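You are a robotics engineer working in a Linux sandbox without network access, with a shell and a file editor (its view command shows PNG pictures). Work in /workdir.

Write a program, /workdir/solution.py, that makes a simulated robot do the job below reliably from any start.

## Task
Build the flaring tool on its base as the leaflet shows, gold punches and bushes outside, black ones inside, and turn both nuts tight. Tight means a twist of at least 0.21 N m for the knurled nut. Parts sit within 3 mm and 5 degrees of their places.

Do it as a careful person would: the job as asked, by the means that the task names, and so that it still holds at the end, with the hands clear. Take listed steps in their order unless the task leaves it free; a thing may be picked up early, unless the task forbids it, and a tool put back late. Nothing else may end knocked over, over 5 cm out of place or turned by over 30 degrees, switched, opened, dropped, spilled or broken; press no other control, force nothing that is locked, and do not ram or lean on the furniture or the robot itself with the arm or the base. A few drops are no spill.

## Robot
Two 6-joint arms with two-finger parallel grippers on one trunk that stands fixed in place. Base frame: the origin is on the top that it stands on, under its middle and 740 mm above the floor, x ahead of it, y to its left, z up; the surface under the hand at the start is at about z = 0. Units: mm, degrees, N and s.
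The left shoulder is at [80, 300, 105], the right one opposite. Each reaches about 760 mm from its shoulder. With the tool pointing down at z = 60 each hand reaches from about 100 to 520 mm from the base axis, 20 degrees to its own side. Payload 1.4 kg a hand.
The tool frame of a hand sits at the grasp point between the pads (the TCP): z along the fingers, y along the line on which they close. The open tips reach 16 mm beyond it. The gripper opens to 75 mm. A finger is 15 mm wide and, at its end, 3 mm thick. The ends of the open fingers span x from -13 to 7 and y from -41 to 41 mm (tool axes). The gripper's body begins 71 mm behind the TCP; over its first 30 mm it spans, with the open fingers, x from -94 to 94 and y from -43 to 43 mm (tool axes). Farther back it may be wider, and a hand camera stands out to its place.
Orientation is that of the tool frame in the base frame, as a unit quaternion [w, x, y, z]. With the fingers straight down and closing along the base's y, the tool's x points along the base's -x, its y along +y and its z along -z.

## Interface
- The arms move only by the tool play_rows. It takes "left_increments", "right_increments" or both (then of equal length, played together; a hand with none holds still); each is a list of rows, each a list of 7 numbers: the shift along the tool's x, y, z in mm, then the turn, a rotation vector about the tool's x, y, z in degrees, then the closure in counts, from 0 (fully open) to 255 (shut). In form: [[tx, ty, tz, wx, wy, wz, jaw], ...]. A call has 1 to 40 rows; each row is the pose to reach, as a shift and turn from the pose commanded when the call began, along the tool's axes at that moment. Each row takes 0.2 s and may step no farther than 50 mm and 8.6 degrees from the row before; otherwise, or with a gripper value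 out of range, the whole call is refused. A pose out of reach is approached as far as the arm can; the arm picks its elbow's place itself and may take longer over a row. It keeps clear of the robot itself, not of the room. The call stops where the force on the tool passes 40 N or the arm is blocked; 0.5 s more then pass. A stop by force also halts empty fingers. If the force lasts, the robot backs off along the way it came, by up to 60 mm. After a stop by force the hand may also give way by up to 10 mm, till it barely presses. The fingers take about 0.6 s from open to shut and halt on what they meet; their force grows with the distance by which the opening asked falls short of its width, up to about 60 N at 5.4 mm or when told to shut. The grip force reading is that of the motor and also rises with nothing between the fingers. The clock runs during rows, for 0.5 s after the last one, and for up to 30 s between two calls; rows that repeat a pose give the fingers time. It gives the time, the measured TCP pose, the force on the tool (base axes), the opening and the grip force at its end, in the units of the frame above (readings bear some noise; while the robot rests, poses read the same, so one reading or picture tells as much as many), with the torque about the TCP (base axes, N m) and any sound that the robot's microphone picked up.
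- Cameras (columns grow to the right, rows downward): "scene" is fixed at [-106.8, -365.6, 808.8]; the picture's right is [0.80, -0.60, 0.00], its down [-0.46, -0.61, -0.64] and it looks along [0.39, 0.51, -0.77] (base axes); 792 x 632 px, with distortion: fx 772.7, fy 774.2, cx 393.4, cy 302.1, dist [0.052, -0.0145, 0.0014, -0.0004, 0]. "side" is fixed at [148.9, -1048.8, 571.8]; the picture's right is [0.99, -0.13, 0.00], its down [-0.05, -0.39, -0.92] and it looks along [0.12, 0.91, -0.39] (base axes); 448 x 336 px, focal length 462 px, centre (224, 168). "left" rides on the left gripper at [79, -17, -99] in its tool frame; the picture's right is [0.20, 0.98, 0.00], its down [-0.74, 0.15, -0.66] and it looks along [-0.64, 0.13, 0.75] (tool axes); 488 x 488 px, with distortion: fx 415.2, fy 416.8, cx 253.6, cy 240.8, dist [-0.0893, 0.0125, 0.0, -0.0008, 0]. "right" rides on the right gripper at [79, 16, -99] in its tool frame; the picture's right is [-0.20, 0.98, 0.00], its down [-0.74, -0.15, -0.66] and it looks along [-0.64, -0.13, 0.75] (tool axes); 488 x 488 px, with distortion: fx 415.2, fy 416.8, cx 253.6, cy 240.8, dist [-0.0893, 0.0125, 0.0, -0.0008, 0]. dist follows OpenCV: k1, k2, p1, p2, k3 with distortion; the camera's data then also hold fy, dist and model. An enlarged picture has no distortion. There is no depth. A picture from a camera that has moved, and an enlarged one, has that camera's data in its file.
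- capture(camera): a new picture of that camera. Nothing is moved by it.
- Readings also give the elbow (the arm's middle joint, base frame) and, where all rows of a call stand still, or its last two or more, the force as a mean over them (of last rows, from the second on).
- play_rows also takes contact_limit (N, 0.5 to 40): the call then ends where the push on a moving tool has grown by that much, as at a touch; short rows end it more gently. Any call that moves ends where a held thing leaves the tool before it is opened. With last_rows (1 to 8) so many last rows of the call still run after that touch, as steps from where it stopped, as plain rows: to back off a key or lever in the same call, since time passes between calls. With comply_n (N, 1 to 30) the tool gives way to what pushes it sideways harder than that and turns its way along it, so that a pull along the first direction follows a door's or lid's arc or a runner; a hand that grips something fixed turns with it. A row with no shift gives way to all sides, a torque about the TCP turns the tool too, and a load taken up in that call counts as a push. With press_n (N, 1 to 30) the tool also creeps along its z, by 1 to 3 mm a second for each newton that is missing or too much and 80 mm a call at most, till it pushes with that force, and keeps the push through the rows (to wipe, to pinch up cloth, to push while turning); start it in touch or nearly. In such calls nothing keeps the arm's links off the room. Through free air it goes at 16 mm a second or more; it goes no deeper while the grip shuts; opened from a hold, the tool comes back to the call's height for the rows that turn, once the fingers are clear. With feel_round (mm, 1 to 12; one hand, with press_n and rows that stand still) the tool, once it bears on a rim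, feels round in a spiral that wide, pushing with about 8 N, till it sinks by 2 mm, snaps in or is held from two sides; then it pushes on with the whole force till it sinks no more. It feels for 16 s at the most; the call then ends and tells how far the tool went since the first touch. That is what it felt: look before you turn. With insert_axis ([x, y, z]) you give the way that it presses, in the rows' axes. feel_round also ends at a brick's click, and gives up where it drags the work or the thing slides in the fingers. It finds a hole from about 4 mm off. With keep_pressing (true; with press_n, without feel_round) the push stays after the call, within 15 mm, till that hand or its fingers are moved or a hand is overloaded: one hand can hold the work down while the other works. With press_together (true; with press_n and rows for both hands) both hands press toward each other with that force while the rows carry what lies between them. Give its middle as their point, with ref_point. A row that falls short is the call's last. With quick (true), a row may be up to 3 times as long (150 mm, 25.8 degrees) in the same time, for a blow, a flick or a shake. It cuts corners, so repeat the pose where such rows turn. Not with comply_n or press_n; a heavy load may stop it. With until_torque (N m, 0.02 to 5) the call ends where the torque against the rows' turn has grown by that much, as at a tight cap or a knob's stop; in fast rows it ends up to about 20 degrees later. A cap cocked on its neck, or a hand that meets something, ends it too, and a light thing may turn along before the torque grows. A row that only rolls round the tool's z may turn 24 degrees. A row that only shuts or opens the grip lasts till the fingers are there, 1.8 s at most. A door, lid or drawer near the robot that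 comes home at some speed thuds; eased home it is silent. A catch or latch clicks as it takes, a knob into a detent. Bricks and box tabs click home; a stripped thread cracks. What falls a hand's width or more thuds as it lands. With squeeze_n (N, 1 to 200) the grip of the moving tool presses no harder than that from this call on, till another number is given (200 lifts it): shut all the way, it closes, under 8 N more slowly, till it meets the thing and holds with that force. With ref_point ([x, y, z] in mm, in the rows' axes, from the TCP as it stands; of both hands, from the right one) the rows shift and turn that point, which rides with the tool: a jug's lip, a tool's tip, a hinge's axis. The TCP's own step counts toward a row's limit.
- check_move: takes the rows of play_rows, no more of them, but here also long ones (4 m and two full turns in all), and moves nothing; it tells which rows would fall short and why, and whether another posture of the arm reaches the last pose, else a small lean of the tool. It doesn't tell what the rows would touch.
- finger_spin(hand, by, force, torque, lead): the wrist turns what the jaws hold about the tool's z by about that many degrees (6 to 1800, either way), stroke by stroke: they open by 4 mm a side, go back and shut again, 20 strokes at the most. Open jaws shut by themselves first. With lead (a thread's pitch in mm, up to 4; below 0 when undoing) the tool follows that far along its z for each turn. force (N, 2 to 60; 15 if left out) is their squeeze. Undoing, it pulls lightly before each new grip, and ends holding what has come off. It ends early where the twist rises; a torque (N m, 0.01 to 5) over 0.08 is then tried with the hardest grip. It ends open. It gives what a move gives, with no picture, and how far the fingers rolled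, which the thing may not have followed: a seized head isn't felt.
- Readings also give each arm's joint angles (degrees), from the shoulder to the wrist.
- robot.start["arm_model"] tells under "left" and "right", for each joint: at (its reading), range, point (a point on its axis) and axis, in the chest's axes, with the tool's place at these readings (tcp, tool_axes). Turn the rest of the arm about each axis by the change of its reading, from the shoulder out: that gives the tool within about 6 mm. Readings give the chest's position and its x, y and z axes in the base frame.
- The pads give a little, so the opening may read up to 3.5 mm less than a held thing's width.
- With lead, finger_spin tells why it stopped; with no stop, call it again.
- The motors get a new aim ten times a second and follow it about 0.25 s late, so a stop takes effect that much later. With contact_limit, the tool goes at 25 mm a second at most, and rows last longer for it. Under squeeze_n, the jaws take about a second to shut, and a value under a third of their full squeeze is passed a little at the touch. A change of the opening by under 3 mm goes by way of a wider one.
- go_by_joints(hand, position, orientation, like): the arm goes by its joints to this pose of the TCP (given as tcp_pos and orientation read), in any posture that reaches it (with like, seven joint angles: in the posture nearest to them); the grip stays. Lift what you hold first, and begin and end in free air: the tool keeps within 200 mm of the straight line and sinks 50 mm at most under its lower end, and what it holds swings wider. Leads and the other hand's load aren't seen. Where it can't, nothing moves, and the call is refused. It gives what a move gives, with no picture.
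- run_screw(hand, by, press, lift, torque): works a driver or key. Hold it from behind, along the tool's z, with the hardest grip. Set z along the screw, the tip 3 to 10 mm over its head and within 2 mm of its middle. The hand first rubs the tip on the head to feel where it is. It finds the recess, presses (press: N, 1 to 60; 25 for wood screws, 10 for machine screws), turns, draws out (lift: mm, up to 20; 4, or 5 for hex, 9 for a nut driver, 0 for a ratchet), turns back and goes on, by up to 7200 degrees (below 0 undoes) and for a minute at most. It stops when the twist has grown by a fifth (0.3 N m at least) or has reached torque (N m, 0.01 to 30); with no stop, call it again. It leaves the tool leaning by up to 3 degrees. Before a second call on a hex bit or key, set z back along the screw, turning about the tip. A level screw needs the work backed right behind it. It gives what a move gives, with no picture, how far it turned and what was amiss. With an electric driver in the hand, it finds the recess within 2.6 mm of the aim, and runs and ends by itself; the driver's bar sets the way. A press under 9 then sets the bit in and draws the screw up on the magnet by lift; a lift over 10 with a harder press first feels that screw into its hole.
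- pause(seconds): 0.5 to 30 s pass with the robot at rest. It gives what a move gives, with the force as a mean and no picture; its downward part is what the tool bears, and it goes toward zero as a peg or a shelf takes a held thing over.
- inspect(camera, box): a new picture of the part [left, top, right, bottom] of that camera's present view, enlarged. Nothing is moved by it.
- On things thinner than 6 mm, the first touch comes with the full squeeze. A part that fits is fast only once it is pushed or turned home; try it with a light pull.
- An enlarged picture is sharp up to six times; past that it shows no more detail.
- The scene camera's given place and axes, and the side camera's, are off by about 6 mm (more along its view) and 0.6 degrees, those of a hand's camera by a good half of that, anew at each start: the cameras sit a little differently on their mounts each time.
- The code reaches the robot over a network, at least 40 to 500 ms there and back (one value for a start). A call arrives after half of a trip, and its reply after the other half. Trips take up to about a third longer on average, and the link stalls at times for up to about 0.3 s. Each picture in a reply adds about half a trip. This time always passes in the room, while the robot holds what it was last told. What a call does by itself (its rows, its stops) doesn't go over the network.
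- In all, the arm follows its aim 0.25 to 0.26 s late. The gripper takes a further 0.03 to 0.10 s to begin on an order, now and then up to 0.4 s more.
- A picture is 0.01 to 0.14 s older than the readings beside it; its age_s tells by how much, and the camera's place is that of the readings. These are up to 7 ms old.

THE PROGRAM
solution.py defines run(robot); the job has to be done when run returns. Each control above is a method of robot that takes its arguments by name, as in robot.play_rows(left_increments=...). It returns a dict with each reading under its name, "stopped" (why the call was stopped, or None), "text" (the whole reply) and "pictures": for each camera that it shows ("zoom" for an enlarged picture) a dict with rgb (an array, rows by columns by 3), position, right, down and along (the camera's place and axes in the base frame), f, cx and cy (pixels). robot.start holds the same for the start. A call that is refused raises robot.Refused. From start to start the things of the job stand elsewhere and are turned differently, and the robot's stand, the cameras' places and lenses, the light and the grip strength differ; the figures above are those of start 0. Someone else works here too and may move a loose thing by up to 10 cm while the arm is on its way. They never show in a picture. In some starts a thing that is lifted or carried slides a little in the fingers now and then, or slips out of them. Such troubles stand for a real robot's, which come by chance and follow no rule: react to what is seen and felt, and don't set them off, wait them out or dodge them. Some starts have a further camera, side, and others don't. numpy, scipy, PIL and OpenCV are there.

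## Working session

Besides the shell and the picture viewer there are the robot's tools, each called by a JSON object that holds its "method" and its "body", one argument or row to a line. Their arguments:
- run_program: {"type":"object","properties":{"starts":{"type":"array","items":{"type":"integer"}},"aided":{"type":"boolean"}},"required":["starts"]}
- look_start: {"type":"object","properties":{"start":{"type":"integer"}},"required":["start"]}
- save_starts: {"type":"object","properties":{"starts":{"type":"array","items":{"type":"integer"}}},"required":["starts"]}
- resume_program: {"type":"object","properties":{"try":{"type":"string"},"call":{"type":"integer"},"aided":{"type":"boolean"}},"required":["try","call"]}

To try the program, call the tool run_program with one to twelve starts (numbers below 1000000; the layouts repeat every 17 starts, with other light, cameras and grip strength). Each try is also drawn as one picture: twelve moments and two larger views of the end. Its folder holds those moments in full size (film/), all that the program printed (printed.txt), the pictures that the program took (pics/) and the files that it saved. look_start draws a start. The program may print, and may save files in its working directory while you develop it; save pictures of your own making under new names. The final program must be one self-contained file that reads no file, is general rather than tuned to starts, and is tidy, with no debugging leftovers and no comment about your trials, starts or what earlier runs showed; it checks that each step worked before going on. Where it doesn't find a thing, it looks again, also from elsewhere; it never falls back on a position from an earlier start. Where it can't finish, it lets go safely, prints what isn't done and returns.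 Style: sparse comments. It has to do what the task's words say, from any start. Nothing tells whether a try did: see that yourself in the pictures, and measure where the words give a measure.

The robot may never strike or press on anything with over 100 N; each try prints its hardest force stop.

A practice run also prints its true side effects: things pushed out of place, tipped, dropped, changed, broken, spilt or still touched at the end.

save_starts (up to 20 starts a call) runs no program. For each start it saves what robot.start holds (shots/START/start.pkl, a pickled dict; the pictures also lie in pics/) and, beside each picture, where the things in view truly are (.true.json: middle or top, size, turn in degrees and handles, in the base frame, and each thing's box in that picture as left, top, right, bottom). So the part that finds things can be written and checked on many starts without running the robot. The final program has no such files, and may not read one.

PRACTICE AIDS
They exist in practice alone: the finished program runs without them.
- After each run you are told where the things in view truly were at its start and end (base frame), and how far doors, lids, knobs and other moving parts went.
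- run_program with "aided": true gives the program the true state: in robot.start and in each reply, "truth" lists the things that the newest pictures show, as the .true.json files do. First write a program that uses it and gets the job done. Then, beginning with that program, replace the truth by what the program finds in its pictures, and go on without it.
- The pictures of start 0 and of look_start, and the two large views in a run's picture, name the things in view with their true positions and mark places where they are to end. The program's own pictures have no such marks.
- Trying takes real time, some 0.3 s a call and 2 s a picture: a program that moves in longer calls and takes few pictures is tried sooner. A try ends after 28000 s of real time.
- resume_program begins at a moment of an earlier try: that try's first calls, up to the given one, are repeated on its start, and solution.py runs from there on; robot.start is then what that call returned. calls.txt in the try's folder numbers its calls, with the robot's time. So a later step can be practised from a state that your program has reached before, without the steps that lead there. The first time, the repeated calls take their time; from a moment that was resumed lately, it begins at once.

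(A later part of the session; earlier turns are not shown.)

{"method": "run_program", "body": {
  "starts": [0,14,6]
}}

```text
start 0: the program ran to its end; ended at 210 s after 100 calls; force stops 0; side effects: ft dowel1 is still touched; picture: runs/022_start0/film.png
truly, at the start (base frame, mm): tool base middle [255.0, 111.0, 58.0], turned 150.0 degrees; die plate middle [218.0, -187.0, 7.0], turned -87.0 degrees; punch plate middle [448.0, 133.0, 7.0], turned -119.0 degrees; backing plate middle [509.0, -121.0, 26.0], turned -77.0 degrees; gold die bush middle [317.0, 458.0, 34.0], turned -90.0 degrees; gold punch middle [554.0, 218.0, 5.0], turned -71.0 degrees; black die bush middle [317.0, 354.0, 34.0], turned -90.0 degrees; black punch middle [231.0, 313.0, 5.0], turned -57.0 degrees; black die bush middle [317.0, 302.0, 34.0], turned -90.0 degrees; black punch middle [549.0, 372.0, 5.0], turned 14.0 degrees; gold die bush middle [317.0, 406.0, 34.0], turned -90.0 degrees; gold punch middle [339.0, 246.0, 5.0], turned -134.0 degrees; dowel pin middle [277.0, 246.0, 20.0], turned -29.0 degrees; brass collar middle [421.0, 406.0, 40.0], turned -90.0 degrees; die spring middle [473.0, 406.0, 54.0], turned -90.0 degrees; dowel pin middle [324.0, 510.0, 20.0], turned 60.0 degrees
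truly, at the end (base frame, mm): tool base middle [255.0, 111.0, 58.0], turned 150.0 degrees; die plate middle [218.0, -187.0, 7.0], turned -87.0 degrees; punch plate middle [448.0, 133.0, 7.0], turned -119.0 degrees; backing plate middle [509.0, -121.0, 26.0], turned -77.0 degrees; gold die bush middle [317.0, 458.0, 34.0], turned -90.0 degrees; gold punch middle [554.0, 218.0, 5.0], turned -71.0 degrees; black die bush middle [317.0, 354.0, 34.0], turned -90.0 degrees; black punch middle [231.0, 313.0, 5.0], turned -57.0 degrees; black die bush middle [317.0, 302.0, 34.0], turned -90.0 degrees; black punch middle [549.0, 372.0, 5.0], turned 14.0 degrees; gold die bush middle [317.0, 406.0, 34.0], turned -90.0 degrees; gold punch middle [339.0, 246.0, 5.0], turned -134.0 degrees; dowel pin middle [298.0, 86.0, 26.0], turned -61.0 degrees; brass collar middle [421.0, 406.0, 40.0], turned -90.0 degrees; die spring middle [473.0, 406.0, 54.0], turned -90.0 degrees; dowel pin middle [215.0, 137.0, 42.0], turned 119.0 degrees

start 14: the program ran to its end; ended at 669 s after 425 calls; force stops 0; side effects: ft backing is still touched; picture: runs/022_start14/film.png
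truly, at the start (base frame, mm): tool base middle [225.0, 53.0, 58.0], turned -147.0 degrees; die plate middle [214.0, -181.0, 7.0], turned -62.0 degrees; punch plate middle [419.0, -324.0, 29.0], turned -111.0 degrees; backing plate middle [499.0, -354.0, 26.0], turned -111.0 degrees; gold die bush middle [304.0, 355.0, 34.0], turned -92.0 degrees; gold punch middle [376.0, 500.0, 5.0], turned 79.0 degrees; black die bush middle [301.0, 252.0, 34.0], turned -92.0 degrees; black punch middle [444.0, 408.0, 5.0], turned 103.0 degrees; black die bush middle [299.0, 200.0, 34.0], turned -92.0 degrees; black punch middle [629.0, 355.0, 5.0], turned -19.0 degrees; gold die bush middle [302.0, 304.0, 34.0], turned -92.0 degrees; gold punch middle [566.0, 336.0, 5.0], turned 16.0 degrees; dowel pin middle [303.0, 412.0, 20.0], turned -33.0 degrees; brass collar middle [406.0, 300.0, 40.0], turned -92.0 degrees; die spring middle [458.0, 298.0, 54.0], turned -92.0 degrees; dowel pin middle [376.0, 436.0, 20.0], turned -156.0 degrees
truly, at the end (base frame, mm): tool base middle [225.0, 53.0, 58.0], turned -147.0 degrees; die plate middle [225.0, 53.0, 29.0], turned -147.0 degrees; punch plate middle [225.0, 52.0, 77.0], turned -147.0 degrees; backing plate middle [217.0, 48.0, 121.0], turned -147.0 degrees; gold die bush middle [197.0, 34.0, 35.0], turned -27.0 degrees; gold punch middle [376.0, 500.0, 5.0], turned 79.0 degrees; black die bush middle [216.0, 47.0, 35.0], turned -133.0 degrees; black punch middle [444.0, 408.0, 5.0], turned 103.0 degrees; black die bush middle [234.0, 59.0, 35.0], turned 123.0 degrees; black punch middle [629.0, 355.0, 5.0], turned -19.0 degrees; gold punch middle [566.0, 336.0, 5.0], turned 16.0 degrees; brass collar middle [158.0, 9.0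, 27.0], turned 48.0 degrees; die spring middle [158.0, 9.0, 51.0], turned -162.0 degrees; dowel pin middle [183.0, 25.0, 26.0], turned -87.0 degrees; knurled nut middle [460.0, 350.0, 43.0], turned -92.0 degrees; knurled nut middle [455.0, 194.0, 43.0], turned -92.0 degrees

start 6: the program ran to its end; ended at 239 s after 155 calls; force stops 0; side effects: ft bush2 is still touched; picture: runs/022_start6/film.png
truly, at the start (base frame, mm): tool base middle [314.0, 98.0, 58.0], turned -102.0 degrees; die plate middle [247.0, -341.0, 15.0], turned 138.0 degrees; punch plate middle [378.0, -262.0, 29.0], turned -78.0 degrees; backing plate middle [462.0, -245.0, 26.0], turned -78.0 degrees; gold die bush middle [267.0, 408.0, 34.0], turned -90.0 degrees; gold punch middle [267.0, -106.0, 5.0], turned 79.0 degrees; black die bush middle [267.0, 304.0, 34.0], turned -90.0 degrees; black punch middle [468.0, 190.0, 5.0], turned -59.0 degrees; black die bush middle [267.0, 252.0, 34.0], turned -90.0 degrees; black punch middle [172.0, 102.0, 5.0], turned -6.0 degrees; gold die bush middle [267.0, 356.0, 34.0], turned -90.0 degrees; gold punch middle [440.0, 55.0, 5.0], turned 62.0 degrees; dowel pin middle [459.0, 468.0, 20.0], turned -150.0 degrees; brass collar middle [371.0, 356.0, 40.0], turned -90.0 degrees; die spring middle [423.0, 356.0, 54.0], turned -90.0 degrees; dowel pin middle [195.0, 256.0, 20.0], turned 136.0 degrees
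truly, at the end (base frame, mm): tool base middle [314.0, 98.0, 58.0], turned -102.0 degrees; die plate middle [310.0, 86.0, 43.0], turned -102.0 degrees; punch plate middle [378.0, -262.0, 29.0], turned -78.0 degrees; backing plate middle [462.0, -245.0, 26.0], turned -78.0 degrees; gold die bush middle [267.0, 408.0, 34.0], turned -90.0 degrees; gold punch middle [267.0, -106.0, 5.0], turned 79.0 degrees; black die bush middle [267.0, 304.0, 34.0], turned -90.0 degrees; black punch middle [468.0, 190.0, 5.0], turned -59.0 degrees; black die bush middle [312.0, 115.0, 55.0], turned 33.0 degrees; black punch middle [172.0, 102.0, 5.0], turned -6.0 degrees; gold die bush middle [267.0, 356.0, 34.0], turned -90.0 degrees; gold punch middle [440.0, 55.0, 5.0], turned 62.0 degrees; dowel pin middle [324.0, 148.0, 26.0], turned -1.0 degrees; brass collar middle [371.0, 356.0, 40.0], turned -90.0 degrees; die spring middle [423.0, 356.0, 54.0], turned -90.0 degrees; dowel pin middle [303.0, 49.0, 26.0], turned 154.0 degrees
```

```bash
cd /workdir; ls; ls src dev runs | head -100; wc -l src/*.py dev/*.py
```

```text
dev
pics
runs
shots
solution.py
src
start0
tools
viz
dev:
__pycache__
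arm0.py
common.py
devrun.py
draw.py
edge0.py
kin0.py
mkviews.py
mock.py
sol_skills.py
t_cal.py
t_find.py
truth.py

runs:
002_start1
003_start10
004_start10
005_start10
006_start10
007_start10
008_start10
009_start10
010_start10
011_start0
011_start1
011_start2
011_start3
011_start4
011_start5
011_start6
011_start7
011_start8
012_start1
013_start1
014_start13
014_start14
014_start15
014_start3
014_start4
014_start9
015_start1
016_start1
017_start0
017_start16
018_start0
019_start0
020_start0
021_start1
022_start0
022_start14
022_start6

src:
__pycache__
a_geo.py
b_shapes.py
c_vision.py
d_arm.py
e_paths.py
f_calib.py
g_find.py
h_plan.py
i_bench.py
j_survey.py
k_skills.py
  143 src/a_geo.py
  126 src/b_shapes.py
  191 src/c_vision.py
  280 src/d_arm.py
   70 src/e_paths.py
   86 src/f_calib.py
  154 src/g_find.py
   83 src/h_plan.py
   59 src/i_bench.py
   40 src/j_survey.py
  142 src/k_skills.py
   40 dev/arm0.py
   50 dev/common.py
   66 dev/devrun.py
   15 dev/draw.py
  115 dev/edge0.py
   19 dev/kin0.py
   15 dev/mkviews.py
   25 dev/mock.py
   26 dev/sol_skills.py
   35 dev/t_cal.py
   29 dev/t_find.py
   21 dev/truth.py
 1830 total
```

```bash
cd /workdir; cat src/a_geo.py src/b_shapes.py src/c_vision.py
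```

```text
import itertools

import cv2
import numpy as np
from numpy.linalg import inv, norm
from scipy.spatial.transform import Rotation


# ---------------------------------------------------------------- geometry (mm, degrees)

def shift(x=0.0, y=0.0, z=0.0):
    x, y, z = np.broadcast_arrays(x, y, z)
    T = np.tile(np.eye(4), x.shape + (1, 1))
    T[..., 0, 3], T[..., 1, 3], T[..., 2, 3] = x, y, z
    return T


def turn(axis, angle):
    a = np.radians(angle)
    i, j = (axis + 1) % 3, (axis + 2) % 3
    T = np.tile(np.eye(4), np.shape(a) + (1, 1))
    T[..., i, i] = T[..., j, j] = np.cos(a)
    T[..., j, i], T[..., i, j] = np.sin(a), -np.sin(a)
    return T


def frame(R, p):
    T = np.eye(4)
    T[:3, :3], T[:3, 3] = R, p
    return T


def flat(x, y, z, yaw):
    return shift(x, y, z) @ turn(2, yaw)


def from_twist(v):
    return frame(Rotation.from_rotvec(v[3:], degrees=True).as_matrix(), v[:3])


def twist(T):
    return np.concatenate([T[..., :3, 3], Rotation.from_matrix(T[..., :3, :3]).as_rotvec(degrees=True)], -1)


def apply(T, P):
    return np.asarray(P, float) @ np.swapaxes(T[..., :3, :3], -1, -2) + (
        T[..., None, :3, 3] if T.ndim > 2 else T[:3, 3])


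def unit(v):
    return v / np.maximum(norm(v, axis=-1, keepdims=True), 1e-12)


def heading(v):
    return np.degrees(np.arctan2(v[..., 1], v[..., 0]))


def angle(a, b):
    return np.degrees(np.arccos(np.clip((unit(a) * unit(b)).sum(-1), -1, 1)))


def wrap(a, period=360):
    return (a + period / 2) % period - period / 2


def grid(*axes):
    return np.array(list(itertools.product(*axes)), float).T


def along(a, b):
    """A frame midway between two points whose z runs from the first to the second."""
    z = unit(b - a)
    x = unit(np.cross(z, np.eye(3)[np.argmin(abs(z))]))
    return frame(np.stack([x, np.cross(z, x), z], 1), (a + b) / 2)


UP = np.array([0.0, 0.0, 1.0])
DOWN = turn(1, 180)


class Solid:
    """A box, or a cylinder about its z axis."""

    def __init__(self, T, half, rounded=False):
        self.T, self.half, self.rounded = T, np.array(half, float), rounded
        self.extent = abs(T[:3, :3]) @ self.half

    def moved(self, T):
        return Solid(T @ self.T, self.half, self.rounded)

    def local(self, P):
        return (P - self.T[:3, 3]) @ self.T[:3, :3]

    def distance(self, P):
        L = self.local(P)
        d = abs(L) - self.half
        if self.rounded:
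            d = np.stack([np.hypot(L[..., 0], L[..., 1]) - self.half[0], d[..., 2]], -1)
        return norm(np.maximum(d, 0), axis=-1) + np.minimum(d.max(-1), 0)

    def blocks(self, P, eye, shrink=0.0):
        o = self.local(P)
        d = self.local(eye) - o
        d = np.where(abs(d) < 1e-9, 1e-9, d)
        half = self.half - shrink
        a, b = (-half - o) / d, (half - o) / d
        near, far = np.minimum(a, b).max(-1), np.maximum(a, b).min(-1)
        if self.rounded:
            dd = (d[..., :2] ** 2).sum(-1)
            mid = -(o[..., :2] * d[..., :2]).sum(-1) / dd
            w = np.sqrt(np.maximum(mid ** 2 - ((o[..., :2] ** 2).sum(-1) - half[0] ** 2) / dd, 0))
            near, far = np.maximum(near, mid - w), np.minimum(far, mid + w)
        return np.maximum(near, 0) < np.minimum(far, 1)

    def corners(self):
        if self.rounded:
            a, z = grid(np.arange(16) * np.pi / 8, (-1, 1))
            return apply(self.T, np.stack([np.cos(a), np.sin(a), z], 1) * self.half)
        return apply(self.T, grid((-1, 1), (-1, 1), (-1, 1)).T * self.half)


def box(lo, hi):
    lo, hi = np.array(lo, float), np.array(hi, float)
    return Solid(shift(*(lo + hi) / 2), (hi - lo) / 2)


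def rod(a, b, r):
    a, b = np.array(a, float), np.array(b, float)
    return Solid(along(a, b), (r, r, norm(b - a) / 2), True)


def clearance(P, radii, solids, cap=12.0):
    """Least gap between each set of spheres P[i] and the solids or the table."""
    gap = np.minimum((P[..., 2] - radii).min(-1), cap)
    reach = radii.max() + cap
    lo, hi = P.min(1) - reach, P.max(1) + reach
    for s in solids:
        c = s.T[:3, 3]
        rows = np.flatnonzero(((c + s.extent > lo) & (c - s.extent < hi)).all(1) & (gap > -1))
        if len(rows):
            i, j = np.nonzero(P[rows, :, 2] < c[2] + s.extent[2] + radii + cap)
            np.minimum.at(gap, rows[i], s.distance(P[rows[i], j]) - radii[j])
    return gap
from a_geo import *


# ---------------------------------------------------------------- the parts

class Shape:
    """Boxes, turned bodies (x, y, profile of radius and height), holes (x, y, z, radius, chamfer), printed lines."""

    def __init__(self, name, colour, boxes=(), turned=(), holes=(), lines=(), pitch=0.25):
        self.name, self.colour, self.pitch = name, colour, pitch
        self.solids = [box(lo, hi) for lo, hi in boxes]
        self.barrels = []
        edges = []
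        for lo, hi in boxes:
            for k, si, sj in itertools.product(range(3), (0, 1), (0, 1)):
                i, j = (k + 1) % 3, (k + 2) % 3
                t = np.arange(lo[k] + 1, hi[k] - 1, pitch)
                P = np.zeros((len(t), 3))
                P[:, k], P[:, i], P[:, j] = t, (lo, hi)[si][i], (lo, hi)[sj][j]
                e = np.eye(3)
                edges.append(np.stack(np.broadcast_arrays(P, e[k], e[i] * (2 * si - 1), e[j] * (2 * sj - 1)), 1))
        for x, y, profile in turned:
            p = np.array(profile, float)
            d = unit(np.diff(p, axis=0))
            for k in range(1, len(p) - 1):
                if d[k - 1, 0] * d[k, 1] > d[k - 1, 1] * d[k, 0]:
                    edges.append(self.circle(x, y, *p[k], (d[k - 1, 1], -d[k - 1, 0]), (d[k, 1], -d[k, 0])))
                else:
                    edges.append(self.circle(x, y, *p[k], *[(1, 0)] * 2))
            for k in range(1, len(p) - 2):
                (r, z0), (r1, z1) = p[k], p[k + 1]
                if r == r1 and z1 - z0 > 2:
                    self.barrels.append((x, y, r, z0, z1))
                    self.solids.append(rod((x, y, p[k - 1, 1]), (x, y, p[k + 2, 1]), r))
        for x, y, z, r, chamfer in holes:
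            edges.append(self.circle(x, y, r + chamfer, z, (0, 1), (0, 1)))
            if chamfer:
                edges.append(self.circle(x, y, r, z - chamfer, (-0.6, 0.8), (-0.6, 0.8)))
        for a, b in np.array(lines, float):
            P = np.linspace(a, b, int(norm(b - a) / pitch))
            edges.append(np.stack(np.broadcast_arrays(P, unit(b - a), UP, UP), 1))
        self.edges = np.concatenate(edges)
        self.hull = np.concatenate([s.corners() for s in self.solids])
        self.lo, self.hi = self.hull.min(0), self.hull.max(0)
        self.round, self.width = not boxes, 2 * self.hi[1]

    def circle(self, x, y, r, z, *normals):
        a = np.arange(0, 2 * np.pi, self.pitch / r)
        e = np.stack([np.cos(a), np.sin(a), 0 * a], 1)
        return np.stack([e * r + (x, y, z), np.cross(UP, e)] + [e * u + UP * v for u, v in normals], 1)

    def outline(self, eye, spacing):
        """Points and tangents of the edges that face an eye."""
        E = self.edges[::max(1, round(spacing / self.pitch))]
        sight = unit(eye - E[:, 0])
        E = E[((E[:, 2:] * sight[:, None]).sum(-1) > 0.03).any(1)]
        P, tangent = [E[:, 0]], [E[:, 1]]
        for x, y, r, z0, z1 in self.barrels:
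            far, z = np.hypot(eye[0] - x, eye[1] - y), np.arange(z0 + 0.5, z1 - 0.3, spacing)
            for a in np.arctan2(eye[1] - y, eye[0] - x) + np.arccos(min(r / far, 1)) * np.array([-1, 1]):
                P.append(np.stack(np.broadcast_arrays(x + r * np.cos(a), y + r * np.sin(a), z), 1))
                tangent.append(np.tile(UP, (len(z), 1)))
        return np.concatenate(P), np.concatenate(tangent)


def pin(name, colour, side, grip, bore=()):
    """A turned part; side lists radius and height from the bottom up, grip is where the jaws take it."""
    top = side[-1][1]
    shape = Shape(name, colour, turned=[(0, 0, [(0, 0)] + side + [(0, top)])], holes=[(0, 0, top, *bore)] if bore else [])
    shape.grip = grip
    shape.spheres = np.c_[shape.hull[::2] * (0.95, 0.95, 1), np.full(len(shape.hull) // 2, 1.5)]
    return shape


def plate(name, colour, size, holes, turned=()):
    x, y, z = size
    shape = Shape(name, colour, [((-x / 2, -y / 2, 0), (x / 2, y / 2, z))], turned,
                  [(s * u, 0, z, r, 0.9) for u, r in holes for s in (-1, 1)], pitch=0.5)
    shape.grip = z / 2
    shape.spheres = grid(np.linspace(3 - x / 2, x / 2 - 3, int(x / 10)), np.linspace(3 - y / 2, y / 2 - 3, 5),
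                         [4.5], [5]).T
    return shape


POST, PIN, OUTER, INNER, POST_TOP = 80, 50, 33, 11, 117
BASE = plate("base", "black", (200, 90, 20), [(PIN, 5.15)],
             [(s * POST, 0, [(0, 20), (7, 20), (7, 97), (5, 98.8), (5, 114.5), (4, POST_TOP), (0, POST_TOP)])
              for s in (-1, 1)])
DIE_PLATE = plate("die plate", "steel", (120, 40, 14), [(PIN, 5.15), (OUTER, 5.15), (INNER, 5.15)])
PUNCH_PLATE = plate("punch plate", "red", (196, 44, 14), [(POST, 7.3), (OUTER, 4.15), (INNER, 4.15)])
BACKING_PLATE = plate("backing plate", "steel", (196, 44, 8), [(POST, 7.3)])
DOWEL = pin("dowel", "steel", [(3.85, 0), (5, 1.15), (5, 38.85), (3.85, 40)], 32)
COLLAR = pin("collar", "gold", [(14, 0), (14, 9.5), (13.5, 10)], 5.5, (7.25, 0.9))
SPRING = pin("spring", "blue", [(12.5, 0), (12.5, 2.2), (12, 2.2), (12, 35.8), (12.5, 35.8), (12.5, 38)], 27, (7.5, 0))
NUT = pin("nut", "black", [(10.4, 0), (10.4, 5), (15.6, 5), (15.6, 16)], 10.5, (5.2, 0.9))
BUSH = {c: pin(c + " bush", c, [(4.2, 0), (5, 0.8), (5, 13), (7, 13), (7, 22.2), (6.2, 23)], 18.5, (1.3, 0))
        for c in ("gold", "black")}
PUNCH = {c: pin(c + " punch", c, [(0.5, 0), (1.5, 1.9), (1.5, 12.3), (2.6, 12.3), (4, 13.5), (4, 30), (6, 30),
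                                  (6, 39.2), (5.2, 40)], 35) for c in ("gold", "black")}
BOARD = Shape("board", "wood", [((-104, -104, 0), (104, 104, 35))], pitch=0.5,
              holes=[(-26, y, 35, 4.2, 0.9) for y in (-78, -26, 26, 78)] + [(26, y, 35, 5.2, 0.9) for y in (-78, 78)])
BOARD_STOCK = ([(BUSH["gold" if y > 0 else "black"], -78, y, 22) for y in (-78, -26, 26, 78)]
               + [(shape, x, s * y, 35) for shape, x, y in ((COLLAR, 26, 26), (SPRING, 78, 26), (NUT, 78, 78))
                  for s in (-1, 1)])
RACK = Shape("rack", "wood", [((-118, -105, 0), (118, 105, 11))] + [((-118, y - 6, 11), (118, y + 6, 22)) for y in (-25, 25)],
             pitch=0.5)
LEAFLET = Shape("leaflet", "paper", [((0, -209, -2), (298, 209, 0))], pitch=1.0,
                lines=[((8, y, 0), (268, y, 0)) for y in (-199, -100, 0, 100, 199)]
                + [((x, -199, 0), (x, 199, 0)) for x in (8, 95, 182, 268)])
LEAFLET_SLANT = turn(1, -60.5)


class Thing:
    def __init__(self, shape, T, on=None):
        self.shape, self.T, self.on = shape, T, on

    @property
    def centre(self):
        return apply(self.T, (self.shape.lo + self.shape.hi) / 2)

    def solids(self):
        return [s.moved(self.T) for s in self.shape.solids]


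def solids_of(things):
    return [s for t in things for s in t.solids()]
from b_shapes import *


# ---------------------------------------------------------------- pictures and model fitting

def camera_pose(picture):
    u, _, vt = np.linalg.svd(np.array([picture["right"], picture["down"], picture["along"]], float).T)
    return frame(u @ vt, picture["position"])


class View:
    def __init__(self, picture, T=None):
        self.T = camera_pose(picture) if T is None else T
        self.f = np.array([picture["f"], picture.get("fy", picture["f"])])
        self.c = np.array([picture["cx"], picture["cy"]])
        self.dist = picture.get("dist")
        self.rgb = np.asarray(picture["rgb"], np.uint8)
        self.size = np.array(self.rgb.shape[1::-1])
        self.tone = cv2.GaussianBlur(16 * np.sqrt(self.rgb.astype(np.float32) + 8), (0, 0), 0.7)
        self.mask = np.zeros(self.rgb.shape[:2], np.uint8)

    @property
    def eye(self):
        return self.T[:3, 3]

    def lens(self, x):
        if self.dist is not None:
            k1, k2, p1, p2, k3 = self.dist
            a, b = x[..., 0], x[..., 1]
            r = a * a + b * b
            k = 1 + np.minimum(r, 1.5) * (k1 + np.minimum(r, 1.5) * (k2 + r * k3))
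            x = np.stack([a * k + 2 * p1 * a * b + p2 * (r + 2 * a * a),
                          b * k + 2 * p2 * a * b + p1 * (r + 2 * b * b)], -1)
        return x * self.f + self.c

    def project(self, P):
        X = (P - self.eye) @ self.T[:3, :3]
        return self.lens(np.clip(X[..., :2] / np.maximum(X[..., 2:], 1), -6, 6))

    def ray(self, uv):
        x = (uv - self.c) / self.f
        for _ in range(6):
            x = x - (self.lens(x) - uv) / self.f
        return unit(np.concatenate([x, np.ones_like(x[..., :1])], -1) @ self.T[:3, :3].T)

    def ground(self, uv, z=0.0):
        d = self.ray(uv)
        return self.eye + d * (z - self.eye[2]) / np.minimum(d[..., 2:], -0.02)

    def scale(self, point):
        return self.f[0] / norm(point - self.eye)

    def shows(self, uv, border=3):
        ok = ((uv > border) & (uv < self.size - 1 - border)).all(-1)
        ok[ok] = self.mask[uv[ok, 1].astype(int), uv[ok, 0].astype(int)] == 0
        return ok

    def paint(self, hulls, canvas=None):
        """The silhouette of convex bodies, each given by its corners."""
        canvas = np.zeros_like(self.mask) if canvas is None else canvas
        for H in hulls:
            H = H[(H - self.eye) @ self.T[:3, 2] > 8]
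            if len(H) > 2:
                cv2.fillConvexPoly(canvas, cv2.convexHull(np.int32(self.project(H) * 4)), 1, shift=2)
        return canvas

    def profiles(self, uv, n, reach):
        s = np.arange(-reach - 1, reach + 1.01, 0.5)
        total = 0
        for side in (-1.5, 0, 1.5):
            at = np.float32(uv[:, None] + s[:, None] * n[:, None] + side * (n[:, None, ::-1] * (1, -1)))
            total = total + cv2.remap(self.tone, at[..., 0], at[..., 1], cv2.INTER_LINEAR,
                                      borderMode=cv2.BORDER_REPLICATE) / 3
        return s[1:-1], np.sqrt(((total[:, 2:] - total[:, :-2]) ** 2).mean(2))

    def edge_peaks(self, uv, n, reach):
        s, g = self.profiles(uv, n, np.ceil(reach) + 1)
        left, mid, right = g[:, :-2], g[:, 1:-1], g[:, 2:]
        peak = (mid >= left) & (mid > right) & (mid > 2)
        offset = s[1:-1] + 0.25 * (left - right) / np.minimum(left - 2 * mid + right, -1e-6)
        return np.where(peak, offset, 0), np.where(peak, mid / (mid + 6), 0)


def hidden(P, eye, solids, shrink=0.0):
    out = np.zeros(len(P), bool)
    if len(P):
        sight = unit(P - eye)
        axis = unit(sight.mean(0))
        cone = angle(sight, axis).max()
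        for s in solids:
            to = s.T[:3, 3] - eye
            if angle(to, axis) < cone + 90 * norm(s.half) / norm(to):
                out |= s.blocks(P, eye, shrink)
    return out


def visible_edges(view, things, others=(), pixels=4.0):
    spacing = pixels / view.scale(things[0].centre)
    P, tangent = [], []
    for t in things:
        p, d = t.shape.outline(apply(inv(t.T), view.eye), spacing)
        P.append(apply(t.T, p))
        tangent.append(d @ t.T[:3, :3].T)
    P, tangent = np.concatenate(P), np.concatenate(tangent)
    ok = view.shows(view.project(P))
    P, tangent = P[ok], tangent[ok]
    ok = ~hidden(P + unit(view.eye - P) * 1.2, view.eye, solids_of(things) + list(others), 0.3)
    P, tangent = P[ok], tangent[ok]
    uv = view.project(P)
    return P, uv, unit(view.project(P + 0.05 * tangent) - uv)[:, ::-1] * (-1, 1)


def best_shift(view, uv, n, reach):
    """The shift of the picture, within reach, that lays most of these edges on edges."""
    if not hasattr(view, "fields"):
        tone = cv2.GaussianBlur(view.tone, (0, 0), 1.2)
        gx, gy = cv2.Sobel(tone, -1, 1, 0) / 8, cv2.Sobel(tone, -1, 0, 1) / 8
        xx, xy, yy = (gx * gx).mean(2), (gx * gy).mean(2), (gy * gy).mean(2)
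        view.fields = [np.float32((xx * c * c + 2 * xy * c * s + yy * s * s) / (xx + yy + 6)) ** 2
                       for c, s in zip(np.cos(np.arange(8) * np.pi / 8), np.sin(np.arange(8) * np.pi / 8))]
    votes = np.zeros((2 * reach + 1,) * 2, np.float32)
    bins = np.round(heading(n) / 22.5).astype(int) % 8
    for k, field in enumerate(view.fields):
        field = np.pad(field, reach, constant_values=0.05)
        for u, v in np.round(uv[bins == k]).astype(int):
            votes += field[v:v + 2 * reach + 1, u:u + 2 * reach + 1]
    return votes.max(), np.array(np.unravel_index(votes.argmax(), votes.shape))[::-1] - reach


class Fit:
    """Lays the edges of a rigid group of things on the edges in some views.

    sigma holds the prior spread of shift and turn along the given axes; reach is how far (mm) the
    edges may be off. With search (mm), a coarse pass first shifts them, from the best of some tries.
    """

    def __init__(self, views, things, sigma, others=(), axes=np.eye(3), reach=3.0, search=0.0, tries=(np.zeros(6),)):
        self.pivot = F = frame(axes, things[0].centre)
        prior = np.diag(1 / np.square(sigma, dtype=float))
        x, self.info, self.support, self.count, self.marks = np.zeros(6), np.zeros((6, 6)), 0.0, 0, []
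        if search:
            x = self.coarse(views[0], things, others, search, tries, sigma)
        for shrink in (1, 0.6, 0.35, 0.2, 0.1, 0):
            D = F @ from_twist(x) @ inv(F)
            group = [Thing(t.shape, D @ t.T) for t in things]
            data = []
            for view in views:
                P, uv, n = visible_edges(view, group, others)
                if len(P):
                    width = max(reach * shrink * view.scale(F[:3, 3]), 1.3, 0.2 * view.scale(F[:3, 3]))
                    data.append((view, apply(inv(D @ F), P), uv, n, width, *view.edge_peaks(uv, n, width)))
            if not data:
                break
            for _ in range(3):
                self.info, pull, self.marks = np.zeros((6, 6)), np.zeros(6), []
                for view, P, uv, n, width, offset, strength in data:
                    at = [(view.project(apply(F @ from_twist(x + d), P)) * n).sum(1)
                          for d in np.eye(7, 6, -1) * 0.01]
                    J = (np.array(at[1:]) - at[0]).T / 0.01
                    error = offset - (at[0] - (uv * n).sum(1))[:, None]
                    like = strength * np.exp(-2 * (error / width) ** 2)
                    pick = np.arange(len(P)), like.argmax(1)
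                    weight = like[pick] / (4 + width ** 2 / 2)
                    self.info += (J.T * weight) @ J
                    pull += J.T @ (weight * error[pick])
                    self.marks.append((view, uv, like[pick]))
                x = x + np.linalg.solve(self.info + prior, pull - prior @ x)
        if self.marks:
            like = np.concatenate([m[2] for m in self.marks])
            self.support, self.count = (like > 0.15).mean(), len(like)
        self.move = F @ from_twist(x) @ inv(F)
        self.T = self.move @ things[0].T
        self.spread = np.sqrt(np.diag(inv(self.info + prior)))

    def coarse(self, view, things, others, search, tries, sigma):
        F, C = self.pivot, np.square(sigma[:3], dtype=float)
        best = (0, np.zeros(6))
        for x in tries:
            D = F @ from_twist(x) @ inv(F)
            P, uv, n = visible_edges(view, [Thing(t.shape, D @ t.T) for t in things], others, 5)
            if len(P) > 5:
                centre = P.mean(0)
                votes, d = best_shift(view, uv, n, int(search * view.scale(centre)) + 1)
                J = (view.project(centre + F[:3, :3].T) - view.project(centre)).T
                move = C * (J.T @ np.linalg.solve(J * C @ J.T + 0.01 * np.eye(2), d))
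                best = max(best, (votes / len(P), x + np.r_[move, 0, 0, 0]), key=lambda b: b[0])
        return best[1]


def spins(axis, most):
    return [np.r_[0, 0, 0, a * unit(axis)] for a in np.linspace(-most, most, 1 + 2 * int(most / 1.5))]
```

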